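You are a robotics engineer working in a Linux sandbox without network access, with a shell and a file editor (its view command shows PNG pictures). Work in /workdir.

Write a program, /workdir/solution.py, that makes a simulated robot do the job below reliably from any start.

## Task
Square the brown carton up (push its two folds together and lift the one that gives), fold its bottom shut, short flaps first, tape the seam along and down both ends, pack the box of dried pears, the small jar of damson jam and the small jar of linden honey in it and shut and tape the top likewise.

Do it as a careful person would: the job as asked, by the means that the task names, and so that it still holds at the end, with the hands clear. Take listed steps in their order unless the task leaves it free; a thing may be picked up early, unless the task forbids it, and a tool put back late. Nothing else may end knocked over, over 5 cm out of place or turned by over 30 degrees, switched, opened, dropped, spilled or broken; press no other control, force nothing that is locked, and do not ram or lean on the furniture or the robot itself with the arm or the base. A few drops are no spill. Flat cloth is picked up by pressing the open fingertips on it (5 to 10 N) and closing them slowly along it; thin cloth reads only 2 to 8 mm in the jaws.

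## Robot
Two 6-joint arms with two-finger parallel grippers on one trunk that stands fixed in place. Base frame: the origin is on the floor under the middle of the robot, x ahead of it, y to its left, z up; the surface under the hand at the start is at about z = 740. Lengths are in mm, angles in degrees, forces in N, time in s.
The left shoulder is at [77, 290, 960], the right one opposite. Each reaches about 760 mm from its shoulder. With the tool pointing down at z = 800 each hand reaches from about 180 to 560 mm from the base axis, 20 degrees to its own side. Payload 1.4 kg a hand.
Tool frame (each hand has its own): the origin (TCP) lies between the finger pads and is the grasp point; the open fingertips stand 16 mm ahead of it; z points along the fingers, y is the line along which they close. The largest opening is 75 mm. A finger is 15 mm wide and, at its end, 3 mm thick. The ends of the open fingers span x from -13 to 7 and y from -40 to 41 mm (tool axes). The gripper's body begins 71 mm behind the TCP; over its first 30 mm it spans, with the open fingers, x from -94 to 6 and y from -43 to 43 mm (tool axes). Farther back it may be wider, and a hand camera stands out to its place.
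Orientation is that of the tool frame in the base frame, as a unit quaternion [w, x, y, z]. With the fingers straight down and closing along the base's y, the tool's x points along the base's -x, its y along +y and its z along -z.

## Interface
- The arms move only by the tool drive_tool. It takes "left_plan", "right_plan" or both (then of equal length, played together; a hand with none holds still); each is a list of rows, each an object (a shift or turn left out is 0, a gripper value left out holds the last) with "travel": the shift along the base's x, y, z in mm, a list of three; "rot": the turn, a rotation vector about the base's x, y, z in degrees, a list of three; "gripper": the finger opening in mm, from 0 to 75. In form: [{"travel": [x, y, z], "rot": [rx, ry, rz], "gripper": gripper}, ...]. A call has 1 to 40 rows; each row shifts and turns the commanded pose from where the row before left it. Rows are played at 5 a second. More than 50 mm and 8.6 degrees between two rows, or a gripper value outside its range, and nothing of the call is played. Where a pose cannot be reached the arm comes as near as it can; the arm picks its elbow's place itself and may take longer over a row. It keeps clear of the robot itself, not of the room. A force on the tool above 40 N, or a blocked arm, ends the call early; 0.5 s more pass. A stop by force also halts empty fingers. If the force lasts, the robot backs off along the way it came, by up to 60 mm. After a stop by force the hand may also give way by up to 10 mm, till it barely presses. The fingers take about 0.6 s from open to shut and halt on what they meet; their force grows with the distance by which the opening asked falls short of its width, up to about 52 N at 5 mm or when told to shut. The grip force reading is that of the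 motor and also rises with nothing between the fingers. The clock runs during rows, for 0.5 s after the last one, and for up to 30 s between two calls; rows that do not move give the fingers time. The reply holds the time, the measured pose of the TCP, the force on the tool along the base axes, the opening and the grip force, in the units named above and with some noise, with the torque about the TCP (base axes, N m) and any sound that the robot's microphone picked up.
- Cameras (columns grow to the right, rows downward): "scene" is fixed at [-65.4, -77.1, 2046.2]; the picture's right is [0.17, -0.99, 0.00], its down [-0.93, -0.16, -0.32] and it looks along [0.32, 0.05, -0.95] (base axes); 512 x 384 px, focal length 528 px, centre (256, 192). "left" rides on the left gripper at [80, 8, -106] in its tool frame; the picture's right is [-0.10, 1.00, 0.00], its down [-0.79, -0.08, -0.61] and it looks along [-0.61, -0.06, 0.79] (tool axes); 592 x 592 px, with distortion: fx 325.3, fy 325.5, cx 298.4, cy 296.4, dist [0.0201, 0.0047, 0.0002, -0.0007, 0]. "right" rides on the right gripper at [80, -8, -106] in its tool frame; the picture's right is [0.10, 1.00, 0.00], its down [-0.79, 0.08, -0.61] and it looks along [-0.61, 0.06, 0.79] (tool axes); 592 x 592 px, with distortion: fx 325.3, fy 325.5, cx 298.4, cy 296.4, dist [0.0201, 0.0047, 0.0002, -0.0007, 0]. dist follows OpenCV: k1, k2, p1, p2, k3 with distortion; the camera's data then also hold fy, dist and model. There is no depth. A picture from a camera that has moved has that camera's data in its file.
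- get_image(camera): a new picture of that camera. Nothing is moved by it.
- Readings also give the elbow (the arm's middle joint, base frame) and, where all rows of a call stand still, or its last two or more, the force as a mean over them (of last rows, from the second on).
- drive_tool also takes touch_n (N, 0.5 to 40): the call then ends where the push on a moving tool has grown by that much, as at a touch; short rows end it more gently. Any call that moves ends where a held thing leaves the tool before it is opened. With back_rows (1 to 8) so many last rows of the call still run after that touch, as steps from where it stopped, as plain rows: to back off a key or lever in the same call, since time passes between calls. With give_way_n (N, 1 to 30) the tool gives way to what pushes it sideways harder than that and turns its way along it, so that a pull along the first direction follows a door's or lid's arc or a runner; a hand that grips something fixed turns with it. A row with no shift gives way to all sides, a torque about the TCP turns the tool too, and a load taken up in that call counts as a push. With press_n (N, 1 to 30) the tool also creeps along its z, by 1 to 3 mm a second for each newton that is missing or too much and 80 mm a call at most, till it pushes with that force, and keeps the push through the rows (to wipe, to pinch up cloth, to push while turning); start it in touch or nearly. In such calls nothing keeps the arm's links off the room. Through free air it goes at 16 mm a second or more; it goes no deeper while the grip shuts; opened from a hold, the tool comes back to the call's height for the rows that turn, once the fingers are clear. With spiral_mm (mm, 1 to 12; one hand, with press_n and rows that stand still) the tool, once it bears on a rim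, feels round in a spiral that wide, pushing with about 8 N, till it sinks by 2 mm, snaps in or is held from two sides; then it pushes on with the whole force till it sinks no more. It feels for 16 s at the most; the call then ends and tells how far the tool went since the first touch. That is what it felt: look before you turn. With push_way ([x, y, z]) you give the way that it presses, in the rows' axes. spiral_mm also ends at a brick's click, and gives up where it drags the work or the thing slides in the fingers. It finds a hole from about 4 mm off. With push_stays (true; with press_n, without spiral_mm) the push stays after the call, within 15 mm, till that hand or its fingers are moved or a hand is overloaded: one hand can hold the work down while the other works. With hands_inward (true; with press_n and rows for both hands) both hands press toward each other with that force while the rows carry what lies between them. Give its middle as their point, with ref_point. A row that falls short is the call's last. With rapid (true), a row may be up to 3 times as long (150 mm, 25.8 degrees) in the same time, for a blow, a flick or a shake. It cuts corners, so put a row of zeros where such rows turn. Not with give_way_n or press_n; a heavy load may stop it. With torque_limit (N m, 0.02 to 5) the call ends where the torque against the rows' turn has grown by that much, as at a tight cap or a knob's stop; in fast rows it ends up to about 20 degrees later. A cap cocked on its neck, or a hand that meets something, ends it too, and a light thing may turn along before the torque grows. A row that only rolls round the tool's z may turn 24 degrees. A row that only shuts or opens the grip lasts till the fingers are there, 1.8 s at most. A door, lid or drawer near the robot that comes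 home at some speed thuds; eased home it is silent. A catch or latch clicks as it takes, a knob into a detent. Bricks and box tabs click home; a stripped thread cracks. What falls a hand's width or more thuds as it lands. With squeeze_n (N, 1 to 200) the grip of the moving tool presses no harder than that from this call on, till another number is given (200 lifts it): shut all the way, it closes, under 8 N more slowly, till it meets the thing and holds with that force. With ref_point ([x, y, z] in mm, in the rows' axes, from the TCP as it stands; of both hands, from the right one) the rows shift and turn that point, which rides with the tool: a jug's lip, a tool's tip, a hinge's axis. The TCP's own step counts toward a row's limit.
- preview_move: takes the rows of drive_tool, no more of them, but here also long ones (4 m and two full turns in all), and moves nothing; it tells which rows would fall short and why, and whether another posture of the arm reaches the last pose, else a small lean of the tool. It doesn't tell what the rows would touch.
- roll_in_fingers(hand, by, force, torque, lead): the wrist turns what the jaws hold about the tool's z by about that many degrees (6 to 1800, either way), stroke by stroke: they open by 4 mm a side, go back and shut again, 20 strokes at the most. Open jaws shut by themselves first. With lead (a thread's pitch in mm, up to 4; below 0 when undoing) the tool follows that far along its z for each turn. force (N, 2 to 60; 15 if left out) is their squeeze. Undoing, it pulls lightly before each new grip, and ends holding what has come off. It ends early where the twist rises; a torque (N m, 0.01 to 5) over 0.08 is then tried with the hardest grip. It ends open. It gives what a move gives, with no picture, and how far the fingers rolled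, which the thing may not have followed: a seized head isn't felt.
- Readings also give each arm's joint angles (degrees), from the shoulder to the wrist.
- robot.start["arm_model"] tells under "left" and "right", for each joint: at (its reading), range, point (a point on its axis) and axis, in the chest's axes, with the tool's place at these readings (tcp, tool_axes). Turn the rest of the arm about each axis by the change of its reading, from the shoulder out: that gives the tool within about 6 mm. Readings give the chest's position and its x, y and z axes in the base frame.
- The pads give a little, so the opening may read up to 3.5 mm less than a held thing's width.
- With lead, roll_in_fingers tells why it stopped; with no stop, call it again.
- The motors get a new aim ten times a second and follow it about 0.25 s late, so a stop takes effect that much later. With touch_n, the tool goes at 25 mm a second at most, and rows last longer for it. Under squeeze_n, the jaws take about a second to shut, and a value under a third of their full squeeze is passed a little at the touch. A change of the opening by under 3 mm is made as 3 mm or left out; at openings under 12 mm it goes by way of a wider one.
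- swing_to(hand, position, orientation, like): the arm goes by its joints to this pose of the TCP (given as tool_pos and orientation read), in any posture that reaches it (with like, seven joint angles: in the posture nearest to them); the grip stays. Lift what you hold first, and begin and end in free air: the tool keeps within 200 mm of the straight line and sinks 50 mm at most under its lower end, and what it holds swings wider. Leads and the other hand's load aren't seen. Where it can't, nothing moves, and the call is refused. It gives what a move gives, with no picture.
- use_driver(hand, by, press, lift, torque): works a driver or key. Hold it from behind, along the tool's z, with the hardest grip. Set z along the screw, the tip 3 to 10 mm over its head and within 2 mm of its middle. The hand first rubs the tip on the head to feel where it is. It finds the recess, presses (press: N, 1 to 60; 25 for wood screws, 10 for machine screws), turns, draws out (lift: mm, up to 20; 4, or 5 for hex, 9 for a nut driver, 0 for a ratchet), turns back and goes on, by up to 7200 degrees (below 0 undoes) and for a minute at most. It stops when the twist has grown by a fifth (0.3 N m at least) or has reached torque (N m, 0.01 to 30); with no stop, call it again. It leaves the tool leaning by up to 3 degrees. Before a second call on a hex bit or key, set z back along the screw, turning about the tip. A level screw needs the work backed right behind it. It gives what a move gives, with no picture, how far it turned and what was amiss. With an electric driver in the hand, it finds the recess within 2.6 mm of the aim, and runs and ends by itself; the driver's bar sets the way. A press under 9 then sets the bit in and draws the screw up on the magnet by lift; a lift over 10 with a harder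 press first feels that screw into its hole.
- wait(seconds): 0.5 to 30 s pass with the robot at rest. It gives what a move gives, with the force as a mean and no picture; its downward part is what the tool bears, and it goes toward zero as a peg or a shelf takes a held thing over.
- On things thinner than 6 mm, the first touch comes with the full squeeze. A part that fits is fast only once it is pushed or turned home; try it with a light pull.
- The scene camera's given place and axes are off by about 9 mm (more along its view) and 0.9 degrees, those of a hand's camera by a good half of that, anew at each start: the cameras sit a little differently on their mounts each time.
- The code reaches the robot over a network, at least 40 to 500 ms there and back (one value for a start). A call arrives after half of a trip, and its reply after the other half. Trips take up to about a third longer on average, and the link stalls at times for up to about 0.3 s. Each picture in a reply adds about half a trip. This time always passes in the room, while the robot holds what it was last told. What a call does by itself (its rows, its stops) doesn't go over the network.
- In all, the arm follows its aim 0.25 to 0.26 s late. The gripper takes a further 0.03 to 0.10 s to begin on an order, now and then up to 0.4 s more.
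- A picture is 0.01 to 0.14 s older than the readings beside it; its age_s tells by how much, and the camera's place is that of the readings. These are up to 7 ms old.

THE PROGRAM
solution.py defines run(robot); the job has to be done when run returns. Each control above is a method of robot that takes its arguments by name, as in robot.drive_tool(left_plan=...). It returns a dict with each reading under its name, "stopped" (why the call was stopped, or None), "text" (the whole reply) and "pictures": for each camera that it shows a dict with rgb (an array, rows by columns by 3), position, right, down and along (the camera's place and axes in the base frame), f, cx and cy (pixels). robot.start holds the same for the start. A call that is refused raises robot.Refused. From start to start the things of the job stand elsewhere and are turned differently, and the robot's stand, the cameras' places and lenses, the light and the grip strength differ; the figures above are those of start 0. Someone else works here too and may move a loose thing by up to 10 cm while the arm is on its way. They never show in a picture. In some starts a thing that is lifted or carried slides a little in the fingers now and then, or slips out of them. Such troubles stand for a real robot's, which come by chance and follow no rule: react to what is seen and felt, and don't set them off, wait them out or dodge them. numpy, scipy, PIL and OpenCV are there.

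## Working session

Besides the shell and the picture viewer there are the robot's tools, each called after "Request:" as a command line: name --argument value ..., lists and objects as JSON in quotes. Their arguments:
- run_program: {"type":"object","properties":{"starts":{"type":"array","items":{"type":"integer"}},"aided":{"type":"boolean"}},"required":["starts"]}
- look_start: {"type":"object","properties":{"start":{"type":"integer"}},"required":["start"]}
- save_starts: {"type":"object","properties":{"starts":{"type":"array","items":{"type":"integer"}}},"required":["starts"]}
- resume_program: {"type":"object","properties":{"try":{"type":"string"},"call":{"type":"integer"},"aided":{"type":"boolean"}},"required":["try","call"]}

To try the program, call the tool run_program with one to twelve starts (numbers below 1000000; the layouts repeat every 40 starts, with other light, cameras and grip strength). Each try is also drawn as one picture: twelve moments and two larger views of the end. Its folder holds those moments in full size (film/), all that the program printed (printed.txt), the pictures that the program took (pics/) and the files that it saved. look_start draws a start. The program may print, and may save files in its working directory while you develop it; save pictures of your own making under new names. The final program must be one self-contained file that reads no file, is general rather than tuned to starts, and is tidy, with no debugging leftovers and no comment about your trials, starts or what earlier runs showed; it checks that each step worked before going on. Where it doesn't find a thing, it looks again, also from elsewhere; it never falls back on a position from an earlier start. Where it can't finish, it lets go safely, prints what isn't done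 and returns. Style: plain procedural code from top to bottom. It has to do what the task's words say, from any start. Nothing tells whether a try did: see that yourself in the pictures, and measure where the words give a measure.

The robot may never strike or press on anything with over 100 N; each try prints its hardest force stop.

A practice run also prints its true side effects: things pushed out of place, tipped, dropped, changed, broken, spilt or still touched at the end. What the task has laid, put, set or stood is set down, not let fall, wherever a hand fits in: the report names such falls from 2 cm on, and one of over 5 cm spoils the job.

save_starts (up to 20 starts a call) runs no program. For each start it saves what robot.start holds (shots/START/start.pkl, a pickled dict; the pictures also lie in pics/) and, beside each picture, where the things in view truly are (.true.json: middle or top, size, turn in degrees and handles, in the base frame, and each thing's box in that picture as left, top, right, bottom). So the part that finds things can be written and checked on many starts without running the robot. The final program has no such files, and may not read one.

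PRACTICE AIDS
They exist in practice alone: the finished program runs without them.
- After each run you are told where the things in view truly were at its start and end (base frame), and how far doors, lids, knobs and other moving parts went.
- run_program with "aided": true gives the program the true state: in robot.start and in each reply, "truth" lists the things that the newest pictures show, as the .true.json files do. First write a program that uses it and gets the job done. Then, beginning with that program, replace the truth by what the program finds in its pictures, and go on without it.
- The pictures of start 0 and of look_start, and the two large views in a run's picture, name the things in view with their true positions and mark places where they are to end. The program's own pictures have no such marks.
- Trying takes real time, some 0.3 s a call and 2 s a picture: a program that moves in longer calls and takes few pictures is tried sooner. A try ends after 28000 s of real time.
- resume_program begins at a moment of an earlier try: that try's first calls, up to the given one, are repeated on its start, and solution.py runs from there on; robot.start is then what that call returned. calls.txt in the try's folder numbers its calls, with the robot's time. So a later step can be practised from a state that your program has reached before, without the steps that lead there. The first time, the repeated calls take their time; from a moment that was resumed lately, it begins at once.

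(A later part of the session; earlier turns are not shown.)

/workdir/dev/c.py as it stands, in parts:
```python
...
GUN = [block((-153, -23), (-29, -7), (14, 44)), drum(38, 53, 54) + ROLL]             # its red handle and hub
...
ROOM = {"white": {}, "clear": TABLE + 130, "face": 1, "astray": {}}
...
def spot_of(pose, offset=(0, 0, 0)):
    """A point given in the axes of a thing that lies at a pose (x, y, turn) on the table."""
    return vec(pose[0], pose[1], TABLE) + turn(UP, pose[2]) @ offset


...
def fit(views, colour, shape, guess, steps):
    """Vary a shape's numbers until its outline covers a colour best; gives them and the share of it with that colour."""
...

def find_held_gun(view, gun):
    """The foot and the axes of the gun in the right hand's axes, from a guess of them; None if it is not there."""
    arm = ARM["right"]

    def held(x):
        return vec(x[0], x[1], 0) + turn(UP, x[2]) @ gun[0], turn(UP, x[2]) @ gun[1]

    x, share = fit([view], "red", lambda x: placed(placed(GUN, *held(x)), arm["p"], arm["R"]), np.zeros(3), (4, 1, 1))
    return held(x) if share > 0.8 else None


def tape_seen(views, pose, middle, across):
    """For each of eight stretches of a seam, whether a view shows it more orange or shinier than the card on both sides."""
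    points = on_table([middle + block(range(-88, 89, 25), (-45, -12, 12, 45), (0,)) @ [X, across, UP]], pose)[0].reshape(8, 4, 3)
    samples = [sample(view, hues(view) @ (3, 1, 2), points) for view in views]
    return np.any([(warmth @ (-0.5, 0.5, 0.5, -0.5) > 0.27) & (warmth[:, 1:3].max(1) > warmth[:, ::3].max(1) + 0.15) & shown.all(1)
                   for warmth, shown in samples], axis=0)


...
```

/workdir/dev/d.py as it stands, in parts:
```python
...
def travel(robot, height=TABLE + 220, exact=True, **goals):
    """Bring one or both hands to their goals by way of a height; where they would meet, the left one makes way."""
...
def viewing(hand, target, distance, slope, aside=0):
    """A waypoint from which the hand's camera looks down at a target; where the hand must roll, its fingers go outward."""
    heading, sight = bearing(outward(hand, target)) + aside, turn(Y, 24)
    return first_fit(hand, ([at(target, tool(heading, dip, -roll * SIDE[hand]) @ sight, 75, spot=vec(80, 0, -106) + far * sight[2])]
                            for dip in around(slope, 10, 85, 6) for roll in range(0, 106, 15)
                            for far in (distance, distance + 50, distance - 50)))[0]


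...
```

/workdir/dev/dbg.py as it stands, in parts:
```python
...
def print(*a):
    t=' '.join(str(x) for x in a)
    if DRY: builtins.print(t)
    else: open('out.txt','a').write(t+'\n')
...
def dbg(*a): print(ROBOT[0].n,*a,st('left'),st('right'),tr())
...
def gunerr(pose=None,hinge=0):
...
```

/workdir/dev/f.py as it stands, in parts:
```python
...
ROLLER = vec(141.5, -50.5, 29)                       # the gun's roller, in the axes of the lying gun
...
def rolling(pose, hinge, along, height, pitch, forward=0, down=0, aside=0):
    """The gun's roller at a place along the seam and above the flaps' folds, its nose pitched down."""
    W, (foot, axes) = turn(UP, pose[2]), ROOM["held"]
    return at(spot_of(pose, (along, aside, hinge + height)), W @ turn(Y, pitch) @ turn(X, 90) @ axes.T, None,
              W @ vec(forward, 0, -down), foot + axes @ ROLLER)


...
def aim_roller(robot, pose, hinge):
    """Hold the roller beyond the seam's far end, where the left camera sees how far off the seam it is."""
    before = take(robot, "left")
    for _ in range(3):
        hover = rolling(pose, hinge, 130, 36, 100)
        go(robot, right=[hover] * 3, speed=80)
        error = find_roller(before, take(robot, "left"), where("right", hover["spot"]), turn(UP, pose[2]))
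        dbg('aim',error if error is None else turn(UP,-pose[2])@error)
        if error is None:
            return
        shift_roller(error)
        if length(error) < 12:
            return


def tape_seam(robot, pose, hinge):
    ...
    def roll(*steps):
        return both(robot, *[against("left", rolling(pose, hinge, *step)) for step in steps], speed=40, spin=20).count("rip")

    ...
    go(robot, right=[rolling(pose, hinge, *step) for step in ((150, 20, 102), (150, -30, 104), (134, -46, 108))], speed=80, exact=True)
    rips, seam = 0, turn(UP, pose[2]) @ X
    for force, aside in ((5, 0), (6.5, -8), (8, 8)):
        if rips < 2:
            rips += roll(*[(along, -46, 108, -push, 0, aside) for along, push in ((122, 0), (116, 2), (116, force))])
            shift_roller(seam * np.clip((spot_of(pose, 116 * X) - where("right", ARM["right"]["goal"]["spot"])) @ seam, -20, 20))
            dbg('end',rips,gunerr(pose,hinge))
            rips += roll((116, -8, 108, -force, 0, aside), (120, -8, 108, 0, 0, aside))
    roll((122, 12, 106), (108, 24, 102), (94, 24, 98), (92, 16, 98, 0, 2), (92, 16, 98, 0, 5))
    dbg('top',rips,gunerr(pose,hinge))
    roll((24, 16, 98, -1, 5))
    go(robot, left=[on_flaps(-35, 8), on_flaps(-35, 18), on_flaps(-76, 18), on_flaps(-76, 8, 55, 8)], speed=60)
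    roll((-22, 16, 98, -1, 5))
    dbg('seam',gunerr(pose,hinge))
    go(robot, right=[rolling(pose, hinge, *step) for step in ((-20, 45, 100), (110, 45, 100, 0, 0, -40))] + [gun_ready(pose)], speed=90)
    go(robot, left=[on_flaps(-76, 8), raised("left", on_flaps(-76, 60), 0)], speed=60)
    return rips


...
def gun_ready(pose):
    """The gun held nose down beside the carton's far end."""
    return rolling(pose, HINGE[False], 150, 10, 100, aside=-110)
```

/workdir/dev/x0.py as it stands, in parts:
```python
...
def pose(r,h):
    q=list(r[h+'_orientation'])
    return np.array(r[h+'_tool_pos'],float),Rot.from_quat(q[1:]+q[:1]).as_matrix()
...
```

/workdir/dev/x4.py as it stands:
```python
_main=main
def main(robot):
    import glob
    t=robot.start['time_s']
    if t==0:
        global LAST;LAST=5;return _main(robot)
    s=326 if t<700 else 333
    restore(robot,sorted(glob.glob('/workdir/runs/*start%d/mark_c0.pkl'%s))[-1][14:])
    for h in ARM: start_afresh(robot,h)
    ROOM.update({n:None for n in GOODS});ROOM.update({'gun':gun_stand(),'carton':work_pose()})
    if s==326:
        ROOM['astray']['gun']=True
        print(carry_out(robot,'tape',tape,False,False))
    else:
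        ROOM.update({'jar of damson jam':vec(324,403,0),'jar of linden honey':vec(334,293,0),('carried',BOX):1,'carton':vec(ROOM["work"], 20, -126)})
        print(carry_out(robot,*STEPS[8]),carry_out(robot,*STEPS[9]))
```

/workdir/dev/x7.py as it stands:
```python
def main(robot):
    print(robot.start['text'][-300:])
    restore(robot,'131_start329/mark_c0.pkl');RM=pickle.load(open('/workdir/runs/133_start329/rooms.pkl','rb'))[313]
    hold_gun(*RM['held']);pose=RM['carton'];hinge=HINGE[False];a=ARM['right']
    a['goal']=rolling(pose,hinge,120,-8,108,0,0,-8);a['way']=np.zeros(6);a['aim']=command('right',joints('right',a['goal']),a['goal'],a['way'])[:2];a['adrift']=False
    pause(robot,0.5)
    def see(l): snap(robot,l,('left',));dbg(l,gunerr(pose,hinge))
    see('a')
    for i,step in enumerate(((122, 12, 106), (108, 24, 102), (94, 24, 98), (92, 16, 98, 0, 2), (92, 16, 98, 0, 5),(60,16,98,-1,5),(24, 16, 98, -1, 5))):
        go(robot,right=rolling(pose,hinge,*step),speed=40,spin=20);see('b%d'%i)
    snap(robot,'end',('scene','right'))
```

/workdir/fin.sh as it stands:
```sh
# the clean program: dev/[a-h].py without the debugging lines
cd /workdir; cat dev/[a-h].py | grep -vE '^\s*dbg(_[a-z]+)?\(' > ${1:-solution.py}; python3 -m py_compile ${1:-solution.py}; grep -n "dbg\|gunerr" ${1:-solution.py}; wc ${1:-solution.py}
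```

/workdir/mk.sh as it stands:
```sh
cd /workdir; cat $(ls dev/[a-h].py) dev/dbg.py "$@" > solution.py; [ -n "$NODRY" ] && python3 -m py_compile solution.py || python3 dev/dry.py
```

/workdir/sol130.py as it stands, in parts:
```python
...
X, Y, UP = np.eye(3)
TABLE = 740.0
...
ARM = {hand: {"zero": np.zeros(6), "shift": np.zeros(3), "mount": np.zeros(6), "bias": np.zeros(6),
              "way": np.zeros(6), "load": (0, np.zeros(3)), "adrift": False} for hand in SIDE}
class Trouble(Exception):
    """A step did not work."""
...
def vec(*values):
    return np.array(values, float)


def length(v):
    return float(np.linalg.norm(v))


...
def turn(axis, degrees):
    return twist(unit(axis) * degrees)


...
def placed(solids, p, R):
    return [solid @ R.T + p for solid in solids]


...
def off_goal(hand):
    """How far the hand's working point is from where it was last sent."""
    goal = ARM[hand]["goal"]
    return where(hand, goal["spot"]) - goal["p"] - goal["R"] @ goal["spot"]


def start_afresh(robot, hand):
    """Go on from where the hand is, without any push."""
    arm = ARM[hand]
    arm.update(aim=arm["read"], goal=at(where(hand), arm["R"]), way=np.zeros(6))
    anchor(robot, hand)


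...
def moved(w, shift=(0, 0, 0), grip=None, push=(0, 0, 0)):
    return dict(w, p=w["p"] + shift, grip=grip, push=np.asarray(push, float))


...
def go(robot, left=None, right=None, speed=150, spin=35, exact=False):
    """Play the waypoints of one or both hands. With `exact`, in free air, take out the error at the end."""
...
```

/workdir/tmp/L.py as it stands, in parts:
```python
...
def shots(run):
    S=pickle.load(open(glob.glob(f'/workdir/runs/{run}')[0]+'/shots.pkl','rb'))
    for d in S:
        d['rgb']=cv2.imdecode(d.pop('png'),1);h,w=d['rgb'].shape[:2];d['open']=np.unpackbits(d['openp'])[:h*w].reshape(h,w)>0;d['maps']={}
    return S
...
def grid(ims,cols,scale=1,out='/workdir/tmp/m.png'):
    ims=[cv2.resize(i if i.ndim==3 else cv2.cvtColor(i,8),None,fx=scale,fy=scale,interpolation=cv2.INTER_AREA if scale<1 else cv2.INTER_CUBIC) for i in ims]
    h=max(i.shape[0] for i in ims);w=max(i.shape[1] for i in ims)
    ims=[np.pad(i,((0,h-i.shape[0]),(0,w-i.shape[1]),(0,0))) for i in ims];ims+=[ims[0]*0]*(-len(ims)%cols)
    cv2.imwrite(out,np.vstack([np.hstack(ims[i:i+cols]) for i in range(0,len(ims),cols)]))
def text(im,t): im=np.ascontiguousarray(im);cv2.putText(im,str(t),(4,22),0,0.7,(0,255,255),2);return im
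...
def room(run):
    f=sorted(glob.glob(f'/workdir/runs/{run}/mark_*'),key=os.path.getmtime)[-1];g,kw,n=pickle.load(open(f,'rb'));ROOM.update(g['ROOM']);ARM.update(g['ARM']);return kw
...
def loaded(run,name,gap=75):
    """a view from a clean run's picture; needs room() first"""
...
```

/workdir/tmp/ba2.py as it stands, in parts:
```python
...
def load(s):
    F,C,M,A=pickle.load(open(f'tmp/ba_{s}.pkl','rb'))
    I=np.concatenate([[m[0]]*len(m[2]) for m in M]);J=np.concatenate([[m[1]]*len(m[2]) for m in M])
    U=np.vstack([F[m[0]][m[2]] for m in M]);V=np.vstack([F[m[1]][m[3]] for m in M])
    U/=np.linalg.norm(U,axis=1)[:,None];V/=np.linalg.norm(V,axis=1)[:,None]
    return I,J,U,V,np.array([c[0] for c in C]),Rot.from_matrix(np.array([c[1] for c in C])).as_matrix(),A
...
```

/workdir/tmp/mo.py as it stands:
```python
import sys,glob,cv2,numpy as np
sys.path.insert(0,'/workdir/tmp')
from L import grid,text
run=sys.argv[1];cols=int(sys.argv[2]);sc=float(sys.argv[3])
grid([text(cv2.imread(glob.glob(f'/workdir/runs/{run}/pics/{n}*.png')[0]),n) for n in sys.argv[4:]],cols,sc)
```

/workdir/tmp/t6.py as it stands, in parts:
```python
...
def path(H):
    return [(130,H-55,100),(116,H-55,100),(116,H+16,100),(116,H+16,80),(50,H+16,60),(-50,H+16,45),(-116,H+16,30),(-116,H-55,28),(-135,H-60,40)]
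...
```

View /workdir/tmp/m.png

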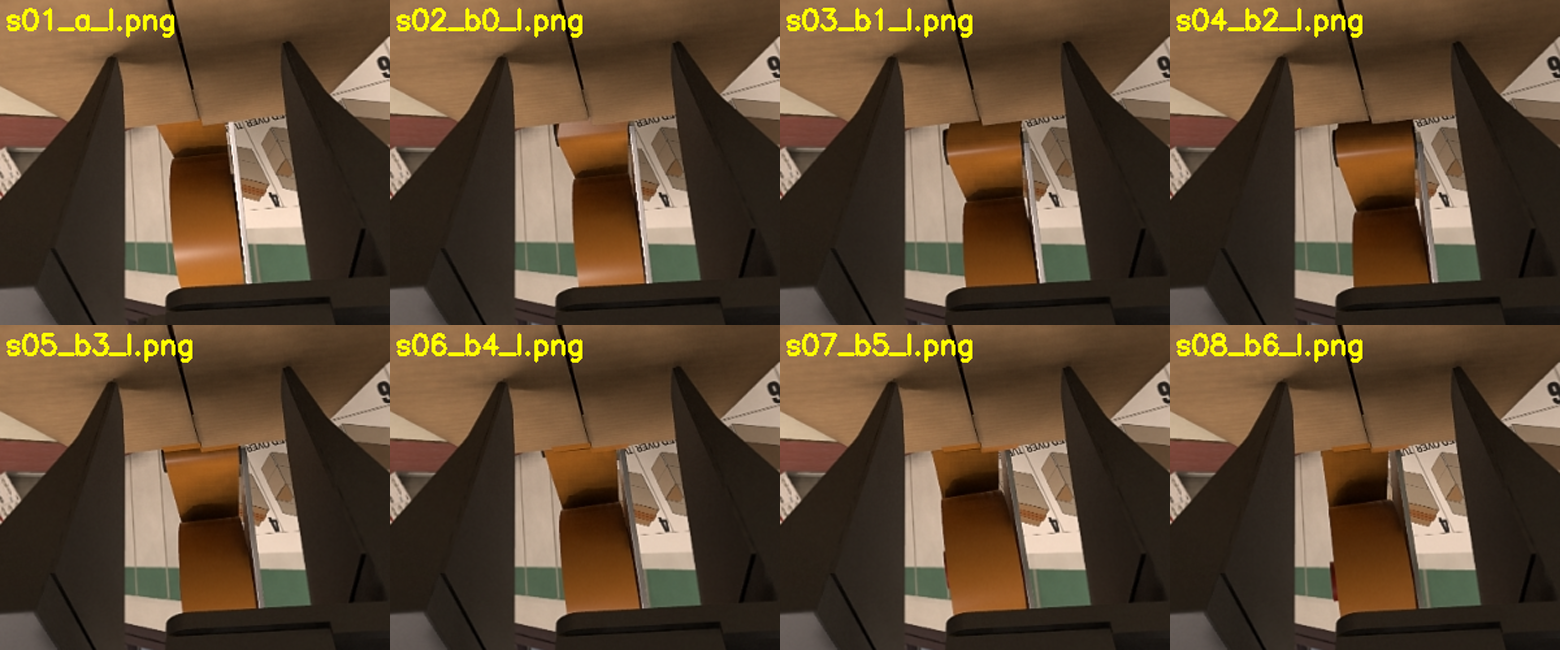

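```bash
cd /workdir; python3 - <<'E'
f=open('dev/f.py').read()
old='''    roll((122, 12, 106), (108, 24, 102), (94, 24, 98), (92, 16, 98, 0, 2), (92, 16, 98, 0, 5))
    dbg('top',rips,gunerr(pose,hinge))
'''
new='''    # The tape may hold the roller back so far that it comes down on the corner and rolls off it.
    for along in (90, 82, 74):
        roll((122, 12, 106), (along + 16, 24, 102), (along + 2, 24, 98), (along, 16, 98, 0, 2), (along, 16, 98, 0, 5))
        dbg('top',rips,gunerr(pose,hinge))
        if off_goal("right") @ (seam - UP) < 18:
            break
'''
assert old in f
open('dev/f.py','w').write(f.replace(old,new))
x=open('dev/x7.py').read()
x=x[:x.index("    for i,step")]+'''    seam=turn(UP,pose[2])@X
    for along in (94,82,74):
        go(robot,right=[rolling(pose,hinge,*s) for s in((122, 12, 106), (along + 16, 24, 102), (along + 2, 24, 98), (along, 16, 98, 0, 2), (along, 16, 98, 0, 5))],speed=40,spin=20);see('b%d'%along)
        print(off_goal("right") @ (seam - UP))
        if off_goal("right") @ (seam - UP) < 18: break
    go(robot,right=rolling(pose,hinge,24, 16, 98, -1, 5),speed=40,spin=20);see('c')
    go(robot,right=[rolling(pose, hinge, *step) for step in ((24, 45, 100), (110, 45, 100, 0, 0, -40))] + [gun_ready(pose)], speed=90);see('d')
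    start_afresh(robot,'left');go(robot,left=moved(ARM['left']['goal'],70*UP),speed=60);see('e')
    travel(robot,TABLE+260,False,left=viewing('left',spot_of(pose,(60,0,hinge)),260,80));see('f')
'''
open('dev/x7.py','w').write(x)
E
NODRY=1 ./mk.sh dev/x.py dev/x7.py; grep -h " top " runs/*/out.txt | grep true | grep -v "true -" | sed 's/.*read //;s/ L e.*//' | tr -d '[]' | awk '{print $1-92-($3-16), $5}' | sort -n | awk '{printf "%s/%s ",$1,$2}'
```

```text
-9/75. -7/77. -5/82. -4/91. -4/91. -3/89. -1/91. -1/92. -1/92. -1/93. -1/95. 0/84. 0/88. 0/88. 0/90. 0/90. 0/91. 0/92. 0/92. 0/92. 0/93. 0/93. 0/93. 0/93. 0/93. 0/94. 0/96. 0/97. 1/88. 1/90. 1/90. 1/90. 1/91. 1/92. 1/92. 1/94. 1/94. 1/94. 1/95. 1/96. 1/96. 1/98. 2/90. 2/91. 2/91. 2/91. 2/91. 2/91. 2/91. 2/91. 2/92. 2/92. 2/92. 2/92. 2/92. 2/93. 2/93. 2/93. 2/94. 2/94. 2/94. 2/94. 2/96. 2/96. 2/96. 2/97. 3/89. 3/91. 3/91. 3/92. 3/92. 3/92. 3/92. 3/92. 3/93. 3/93. 3/93. 3/93. 3/94. 3/94. 3/95. 3/95. 3/95. 3/96. 3/96. 3/96. 3/98. 4/91. 4/91. 4/91. 4/91. 4/91. 4/92. 4/92. 4/92. 4/92. 4/92. 4/92. 4/93. 4/94. 4/94. 4/94. 4/94. 4/95. 4/95. 4/95. 4/95. 4/95. 4/96. 4/97. 4/98. 4/99. 5/91. 5/93. 5/93. 5/94. 5/94. 5/94. 5/95. 5/95. 5/96. 5/96. 5/97. 5/98. 6/90. 6/92. 6/93. 6/95. 6/96. 6/96. 6/96. 6/98. 7/92. 7/94. 7/94. 7/95. 7/96. 7/96. 7/97. 8/98. 8/98. 9/101. 9/94. 9/95. 10/92. 10/97. 10/98. 
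```

Request:
resume_program --try "130_start329" --call 281 --aided true

```text
start 329: the program ran to its end; ended at 572 s after 15 calls; force stops 0; side effects: parcel gun is still touched; picture: runs/135_start329/film.png
truly, at the start (base frame, mm): brown carton middle [428.0, -276.0, 742.0], turned -106.0 degrees; box of dried pears middle [387.0, 136.0, 770.0], turned -24.0 degrees; brown carton inside top [386.0, -264.0, 813.0], turned -106.0 degrees; small jar of damson jam middle [369.0, 47.0, 776.0], turned -90.0 degrees; small jar of linden honey middle [519.0, -48.0, 776.0], turned -52.0 degrees; brown carton left bottom flap middle [357.0, -225.0, 748.0], turned to 0.0 degrees (shut 90.0, open 0.0); brown carton front bottom flap middle [345.0, -253.0, 742.0], turned to 0.0 degrees (shut 90.0, open 0.0); brown carton left wall middle [437.0, -248.0, 748.0], turned to 2.0 degrees (shut 90.0, open 0.0); brown carton back bottom flap middle [307.0, -387.0, 751.0], turned to 0.0 degrees (shut 90.0, open 0.0); brown carton back wall middle [390.0, -411.0, 751.0], turned to 178.0 degrees (shut 90.0, open 0.0); brown carton left top flap middle [516.0, -270.0, 748.0], turned to 0.0 degrees (shut 90.0, open 0.0); brown carton front top flap middle [511.0, -300.0, 742.0], turned to 0.0 degrees (shut 90.0, open 0.0); brown carton back top flap middle [473.0, -435.0, 751.0], turned to 0.0 degrees (shut 90.0, open 0.0); red tape gun middle [395.0, -625.0, 769.0], turned 2.0 degrees; carton leaflet middle [732.0, -215.0, 873.0], turned -95.0 degrees
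truly, at the end (base frame, mm): brown carton middle [359.0, -113.0, 861.0], turned -48.0 degrees; box of dried pears middle [288.0, 307.0, 770.0], turned -57.0 degrees; brown carton inside top [413.0, -65.0, 906.0], turned -48.0 degrees; small jar of damson jam middle [391.0, 330.0, 776.0], turned -47.0 degrees; small jar of linden honey middle [458.0, 260.0, 776.0], turned -20.0 degrees; red tape gun middle [491.0, -312.0, 1038.0], turned 138.0 degrees; brown carton back bottom flap middle [444.0, -45.0, 912.0], turned to 90.2 degrees (shut 90.0, open 0.0); brown carton front bottom flap middle [386.0, -89.0, 912.0], turned to 90.3 degrees (shut 90.0, open 0.0); brown carton right bottom flap middle [460.0, -115.0, 908.0], turned to 90.0 degrees (shut 90.0, open 0.0); brown carton left bottom flap middle [370.0, -19.0, 908.0], turned to 90.0 degrees (shut 90.0, open 0.0); brown carton back wall middle [471.0, -22.0, 861.0], turned to 92.7 degrees (shut 90.0, open 0.0); brown carton right wall middle [483.0, -143.0, 861.0], turned to 87.3 degrees (shut 90.0, open 0.0); brown carton left wall middle [347.0, 9.0, 861.0], turned to 87.3 degrees (shut 90.0, open 0.0); brown carton right top flap middle [483.0, -143.0, 779.0], turned to -0.0 degrees (shut 90.0, open 0.0); brown carton front top flap middle [360.0, -112.0, 775.0], turned to 2.0 degrees (shut 90.0, open 0.0); carton leaflet middle [732.0, -215.0, 873.0], turned -95.0 degrees
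truly, parts that move: brown carton left bottom flap turns from 90 (shut) to 0 (open) degrees: 0 at the start, 0 to 90 on the way, 90 at the end; brown carton front bottom flap turns from 90 (shut) to 0 (open) degrees: 0 at the start, 0 to 90.4 on the way, 90.3 at the end; brown carton left wall turns from 90 (shut) to 0 (open) degrees: 2 at the start, 2 to 87.3 on the way, 87.3 at the end; brown carton back bottom flap turns from 90 (shut) to 0 (open) degrees: 0 at the start, 0 to 90.2 on the way, 90.2 at the end; brown carton back wall turns from 90 (shut) to 0 (open) degrees: 178 at the start, 92.7 to 178 on the way, 92.7 at the end; brown carton left top flap turns from 90 (shut) to 0 (open) degrees: 0 at the start, 0 to 0 on the way, 0 at the end; brown carton front top flap turns from 90 (shut) to 0 (open) degrees: 0 at the start, 0 to 2 on the way, 2 at the end; brown carton back top flap turns from 90 (shut) to 0 (open) degrees: 0 at the start, 0 to 0 on the way, 0 at the end
```

```bash
cd /workdir; tail -n +8 runs/135_start329/out.txt | grep -v "^[0-9]* [a-f][0-9]* C\[" | sed 's/ L e.* R e/ R e/' | cut -c1-140; python3 - <<'E'
import sys;sys.path.insert(0,'/workdir/tmp')
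from L import *
fs=sorted(glob.glob('/workdir/runs/135_start329/s0*png'))
grid([text(cv2.imread(f),os.path.basename(f)) for f in fs[-3:]],3,1)
E
```

```text
46 a read [116.  -2. -11.] true [117.  -5. -14.] R e2,7,-3 F-4,2,-4 g22 C[360, -112, 861] y-48 t90 Kb88 fb90 lb90 rb90 lw87
   ! 47 heard: rip
48 b94 read [110.  -2.  -5.] true [114. -10. -10.] R e9,-14,-21 F0,-1,-3 g22 C[360, -112, 861] y-48 t90 Kb88 fb90 lb90 rb90 lw87
37.15719348227884
50 b82 read [90. 11. 19.] true [92.  8. 15.] R e14,1,3 F2,0,4 g22 C[360, -112, 861] y-48 t90 Kb90 fb90 lb90 rb90 lw87
5.58285745852282
   ! 51 heard: rip, rip
52 c read [27. 11. 18.] true [27. 10. 15.] R e10,5,2 F4,0,2 g22 C[360, -113, 861] y-48 t90 Kb90 fb90 lb90 rb90 lw87
   ! 53 heard: snap
54 d read [ 154. -104.    2.] true [ 156. -110.   -2.] R e7,0,-8 F0,0,-3 g22 C[359, -113, 861] y-48 t90 Kb90 fb90 lb90 rb90 lw87
57 e read [ 155. -105.    2.] true [ 156. -109.   -2.] R e7,0,-8 F1,-1,-3 g22 C[359, -113, 861] y-48 t90 Kb90 fb90 lb90 rb90 lw87
59 f read [ 154. -105.    0.] true [ 156. -109.   -2.] R e7,0,-10 F0,-1,-2 g22 C[359, -113, 861] y-48 t90 Kb90 fb90 lb90 rb90 lw87
END call 59 t=571 cpu=0
```

View /workdir/tmp/m.png

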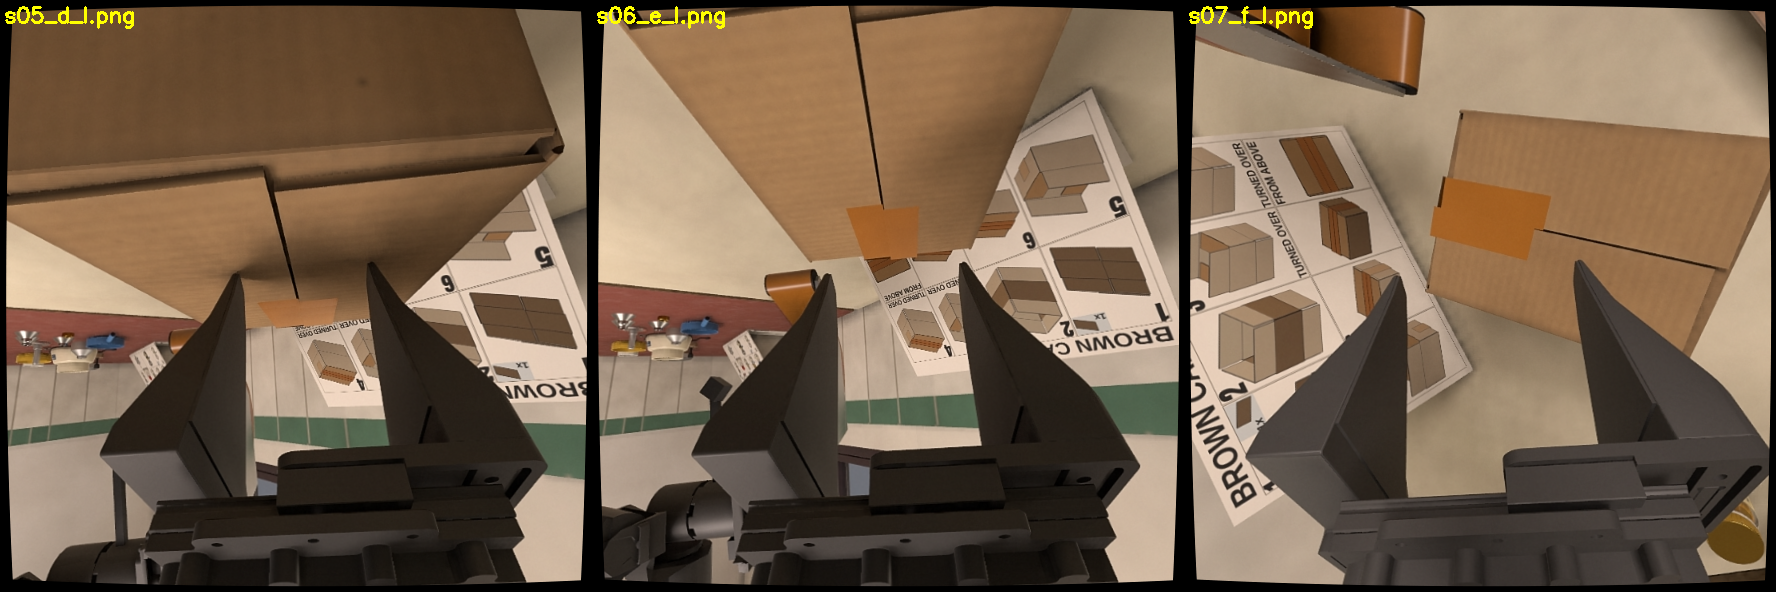

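```bash
cd /workdir; python3 tmp/mo.py 130_start329 4 0.7 573 576 581 583 585 587 605 608; sed -n 505,560p runs/130_start329/calls.txt | awk '{printf "%s:%s:%s ", $1,$2,substr($4,1,5)}'
```

```text
505:989.6:drive 506:994.3:drive 507:995.6:wait 508:995.6:get_i 509:995.8:get_i 510:1001.6:drive 511:1002.8:drive 512:1004.0:drive 513:1004.1:get_i 514:1006.1:drive 515:1007.3:drive 516:1008.9:drive 517:1011.0:drive 518:1011.1:get_i 519:1012.6:drive 520:1018.6:drive 521:1018.7:get_i 522:1022.0:drive 523:1026.4:drive 524:1027.6:drive 525:1031.6:drive 526:1031.7:get_i 527:1034.4:drive 528:1034.5:get_i 529:1035.9:drive 530:1036.0:get_i 531:1037.5:drive 532:1037.5:get_i 533:1038.8:wait 534:1039.6:swing 535:1041.6:drive 536:1043.8:drive 537:1046.8:drive 538:1047.9:wait 539:1048.7:swing 540:1051.7:drive 541:1055.1:drive 542:1055.9:swing 543:1058.0:wait 544:1059.0:wait 545:1059.8:swing 546:1063.7:drive 547:1065.1:drive 548:1066.4:wait 549:1066.5:get_i 550:1068.7:drive 551:1070.0:wait 552:1070.1:get_i 553:1071.9:drive 554:1073.2:wait 555:1073.3:get_i 556:1075.1:drive 557:1076.4:wait 558:1076.5:get_i 559:1078.7:drive 560:1080.0:wait 
```

View /workdir/tmp/m.png

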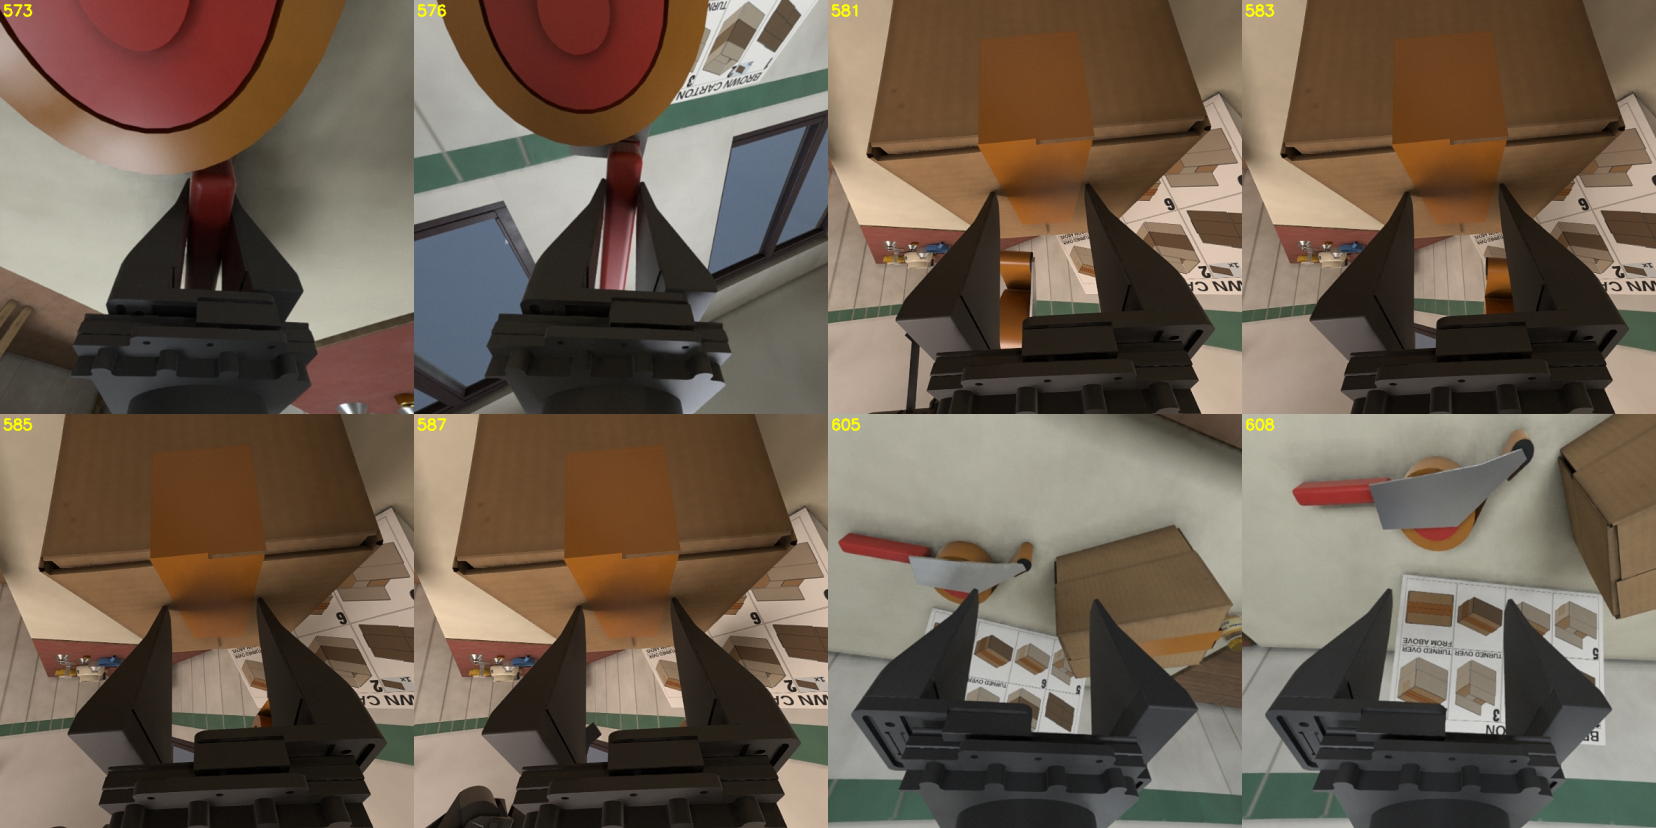

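```bash
cd /workdir/tmp; cat > u8.py <<'E'
from L import *
from multiprocessing import Pool
def share_of(v,gun):
    arm=ARM['right'];held=lambda x:(vec(x[0], x[1], 0) + turn(UP, x[2]) @ gun[0], turn(UP, x[2]) @ gun[1]);sh=lambda x: placed(placed(GUN, *held(x)), arm["p"], arm["R"])
    x,share=fit([v],'red',sh,np.zeros(3),(4,1,1))
    sh2=lambda x: placed(placed(placed(GUN, *held(x)),0,turn(Y,x[3])), arm["p"], arm["R"])
    y,s2=fit([v],'red',sh2,(*x,0),(4,1,1,4))
    return share,y[3],s2
def one(run):
    out=[]
    try: S=shots(run);RM=pickle.load(open(f'/workdir/runs/{run}/rooms.pkl','rb'))
    except Exception: return []
    for v in S:
        t=v['truth'].get('red tape gun')
        if 'check_gun' in v['by'] and t and not t.get('old') and v['arm']['right']['gap']>15:
            ROOM.update(RM[v['n']]);ARM.update(v['arm']);a=ARM['right'];s=share_of(v,ROOM['held'])
            c,h=(a['R'].T@(vec(*p)-a['p']) for p in(t['centre'],t['handles'][0]))
            out.append((round(s[0],2),round(s[1]),round(s[2],2),round((c+(c-h)*141.5/93)[2]),run,v['n'],v['by'][-2]))
    return out
if __name__=='__main__':
    runs=[f.split('/')[-2] for f in sorted(glob.glob('/workdir/runs/*/rooms.pkl'))]
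    with Pool(2) as P: R=sorted(sum(P.map(one,runs),[]))
    print(len(R),np.percentile([r[0] for r in R],(5,10,25,50,90))*100,np.percentile([r[1] for r in R],(0,5,10,25,50,90,100)))
    for r in R[:25]: print(*r)
    room('131_start329');gun=pickle.load(open('/workdir/runs/133_start329/rooms.pkl','rb'))[297]['held']
    for n in('310','376','401','573','576'): print(n,np.round(share_of(loaded('130_start329',n,22),gun),2)*100)
E
time python3 u8.py
```

```text
20 [93.  94.  94.  95.  96.1] [-36.   -6.5  -5.   -4.   -3.   -1.   -1. ]
0.74 -36 0.97 71 132_start326 189 raise_gun
0.94 -5 0.97 5 098_start15 270 raise_gun
0.94 -5 0.97 7 098_start15 357 raise_gun
0.94 -5 0.98 9 133_start329 300 raise_gun
0.94 -4 0.97 8 132_start326 347 raise_gun
0.94 -4 0.98 2 133_start329 396 raise_gun
0.94 -3 0.98 -2 132_start326 344 raise_gun
0.95 -3 0.97 -2 098_start15 354 raise_gun
0.95 -3 0.97 -2 133_start329 393 raise_gun
0.95 -3 0.97 -1 098_start15 267 raise_gun
0.95 -3 0.98 0 133_start329 416 lower_gun
0.95 -2 0.97 -2 132_start326 235 raise_gun
0.95 -2 0.97 6 132_start326 238 raise_gun
0.96 -3 0.97 3 098_start15 377 lower_gun
0.96 -3 0.98 5 133_start329 320 lower_gun
0.96 -2 0.98 2 098_start15 288 lower_gun
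0.96 -2 0.98 6 132_start326 367 lower_gun
0.96 -1 0.97 -5 132_start326 186 raise_gun
0.97 -1 0.97 -3 133_start329 297 raise_gun
0.97 -1 0.97 2 132_start326 258 lower_gun
310 [  92. -654.   97.]
376 [   87. -1264.    98.]
401 [   88. -1328.    97.]
573 [  92. -495.   97.]
576 [   78. -3462.    96.]
real	0m8.327s
user	0m10.729s
sys	0m0.813s
```

```bash
cd /workdir; python3 - <<'E'
c=open('dev/c.py').read()
old=c[c.index('def find_held_gun('):c.index('def tape_seen(')]
new='''def find_held_gun(view, gun):
    """The foot and the axes of the gun in the right hand's axes, from a guess of them; None if it hangs out of the fingers."""
    def held(x):
        return vec(x[0], x[1], 0) + turn(UP, x[2]) @ gun[0], turn(UP, x[2]) @ gun[1]

    def shape(x):
        return placed(placed(GUN, *held(x)), ARM["right"]["p"], ARM["right"]["R"] @ turn(Y, -x[3]))

    x = fit([view], "red", shape, np.zeros(4), (4, 1, 1, 0))[0]
    (*_, droop), share = fit([view], "red", shape, x, (4, 1, 1, 4))
    return held(x) if share > 0.8 and droop < 22 else None


'''
open('dev/c.py','w').write(c.replace(old,new))
f=open('dev/f.py').read()
old='''        if length(error) < 12:
            return
'''
assert old in f
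f=f.replace(old,old+'''    raise Trouble("the roller could not be aimed at the seam")
''')
open('dev/f.py','w').write(f)
E
cd tmp; cat > u9.py <<'E'
from L import *
room('131_start329');gun=pickle.load(open('/workdir/runs/133_start329/rooms.pkl','rb'))[297]['held']
for n in('310','376','401','573','576'):
    s=find_held_gun(loaded('130_start329',n,22),gun);print(n,s and s[0]+s[1]@ROLLER)
E
python3 u9.py; cd ..; NODRY=1 ./mk.sh dev/x.py dev/x4.py
```

```text
310 [197.2  36.7  -2.6]
376 [200.   39.4  -2.6]
401 [205.7  38.1  -2.6]
573 [197.1  33.1  -2.6]
576 None
```

Request:
resume_program --try "130_start333" --call 473 --aided true

```text
start 333: the program ran to its end; ended at 1194 s after 72 calls; force stops 0; side effects: none; picture: runs/136_start333/film.png
truly, at the start (base frame, mm): brown carton middle [415.0, -145.0, 742.0], turned -4.0 degrees; box of dried pears middle [614.0, 228.0, 770.0], turned 126.0 degrees; brown carton inside top [412.0, -189.0, 813.0], turned -4.0 degrees; small jar of damson jam middle [387.0, 84.0, 776.0], turned 5.0 degrees; small jar of linden honey middle [531.0, 111.0, 776.0], turned -128.0 degrees; brown carton left wall middle [385.0, -143.0, 748.0], turned to 2.0 degrees (shut 90.0, open 0.0); brown carton left bottom flap middle [380.0, -225.0, 748.0], turned to 0.0 degrees (shut 90.0, open 0.0); brown carton left top flap middle [390.0, -60.0, 748.0], turned to 0.0 degrees (shut 90.0, open 0.0); brown carton front bottom flap middle [409.0, -231.0, 742.0], turned to 0.0 degrees (shut 90.0, open 0.0); brown carton front top flap middle [420.0, -58.0, 742.0], turned to 0.0 degrees (shut 90.0, open 0.0); brown carton back wall middle [554.0, -153.0, 751.0], turned to 178.0 degrees (shut 90.0, open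 0.0); brown carton back bottom flap middle [549.0, -239.0, 751.0], turned to 0.0 degrees (shut 90.0, open 0.0); brown carton back top flap middle [560.0, -67.0, 751.0], turned to 0.0 degrees (shut 90.0, open 0.0); folded green t-shirt middle [477.0, 740.0, 771.0], turned -89.0 degrees; brown carton right top flap middle [589.0, -73.0, 744.0], turned to -0.0 degrees (shut 90.0, open 0.0); folded blue t-shirt middle [480.0, 744.0, 750.0], turned -91.0 degrees
truly, at the end (base frame, mm): brown carton middle [353.0, 59.0, 792.0], turned 54.0 degrees; box of dried pears middle [400.0, 29.0, 774.0], turned -35.0 degrees; small jar of damson jam middle [449.0, 71.0, 783.0], turned -86.0 degrees; small jar of linden honey middle [376.0, -34.0, 783.0], turned -51.0 degrees; brown carton front top flap middle [352.0, 60.0, 879.0], turned to -0.9 degrees (shut 90.0, open 0.0); brown carton right top flap middle [472.0, 102.0, 875.0], turned to 0.0 degrees (shut 90.0, open 0.0); brown carton back top flap middle [472.0, -20.0, 879.0], turned to 0.8 degrees (shut 90.0, open 0.0); brown carton left top flap middle [353.0, -62.0, 875.0], turned to 1.2 degrees (shut 90.0, open 0.0); brown carton right wall middle [473.0, 102.0, 792.0], turned to 87.3 degrees (shut 90.0, open 0.0); brown carton back wall middle [472.0, -20.0, 792.0], turned to 92.7 degrees (shut 90.0, open 0.0); brown carton left wall middle [353.0, -63.0, 792.0], turned to 87.3 degrees (shut 90.0, open 0.0); brown carton right bottom flap middle [453.0, 72.0, 745.0], turned to 89.8 degrees (shut 90.0, open 0.0); brown carton front bottom flap middle [382.0, 38.0, 742.0], turned to 90.1 degrees (shut 90.0, open 0.0); brown carton back bottom flap middle [444.0, 1.0, 742.0], turned to 90.1 degrees (shut 90.0, open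 0.0); brown carton left bottom flap middle [372.0, -33.0, 745.0], turned to 89.8 degrees (shut 90.0, open 0.0); red tape gun middle [417.0, -555.0, 769.0], turned 41.0 degrees
truly, parts that move: brown carton left wall turns from 90 (shut) to 0 (open) degrees: 2 at the start, 2 to 135 on the way, 87.3 at the end; brown carton left bottom flap turns from 90 (shut) to 0 (open) degrees: 0 at the start, -1.1 to 117.1 on the way, 89.8 at the end; brown carton left top flap turns from 90 (shut) to 0 (open) degrees: 0 at the start, 0 to 1.9 on the way, 1.2 at the end; brown carton front bottom flap turns from 90 (shut) to 0 (open) degrees: 0 at the start, -2.7 to 90.4 on the way, 90.1 at the end; brown carton front top flap turns from 90 (shut) to 0 (open) degrees: 0 at the start, -0.9 to 2.8 on the way, -0.9 at the end; brown carton back wall turns from 90 (shut) to 0 (open) degrees: 178 at the start, 45 to 178 on the way, 92.7 at the end; brown carton back bottom flap turns from 90 (shut) to 0 (open) degrees: 0 at the start, -5.8 to 90.3 on the way, 90.1 at the end; brown carton back top flap turns from 90 (shut) to 0 (open) degrees: 0 at the start, -0.5 to 2.7 on the way, 0.8 at the end
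```

```bash
cd /workdir; grep -v standing runs/136_start333/out.txt | cut -c1-120 | head -20; ./fin.sh; awk '{ if (length>m) m=length } END {print m}' solution.py; python3 -m pyflakes solution.py 2>&1 | head; cp solution.py sol137.py; rm -rf dev_bak137; cp -r dev dev_bak137; diff sol130.py sol137.py | grep -c '^[<>]'
```

```text
63 pick n jam [425. 395.   0.] err [-2.3  2.2]
76 down L e-1,-1,4 F0,-1,3 g45 R e-2,-1,0 F1,0,1 g75 C[353, 59, 792] y54 t90 lw87
83 inside n jam [447.8  73.    0. ] [-63.1  -0.7  43. ] 0
97 pick honey [333. 294.   0.] err [-1.4  1.3]
110 down L e0,-2,2 F1,1,3 g45 R e-1,-2,0 F1,0,1 g75 C[353, 59, 792] y54 t90 lw87
117 inside honey [371.6 -37.6   0. ] [64.7  1.9 43. ] 0
True True
END call 117 t=1193 cpu=5
  2084  14679 106140 solution.py
154
python3.13: No module named pyflakes
123
```

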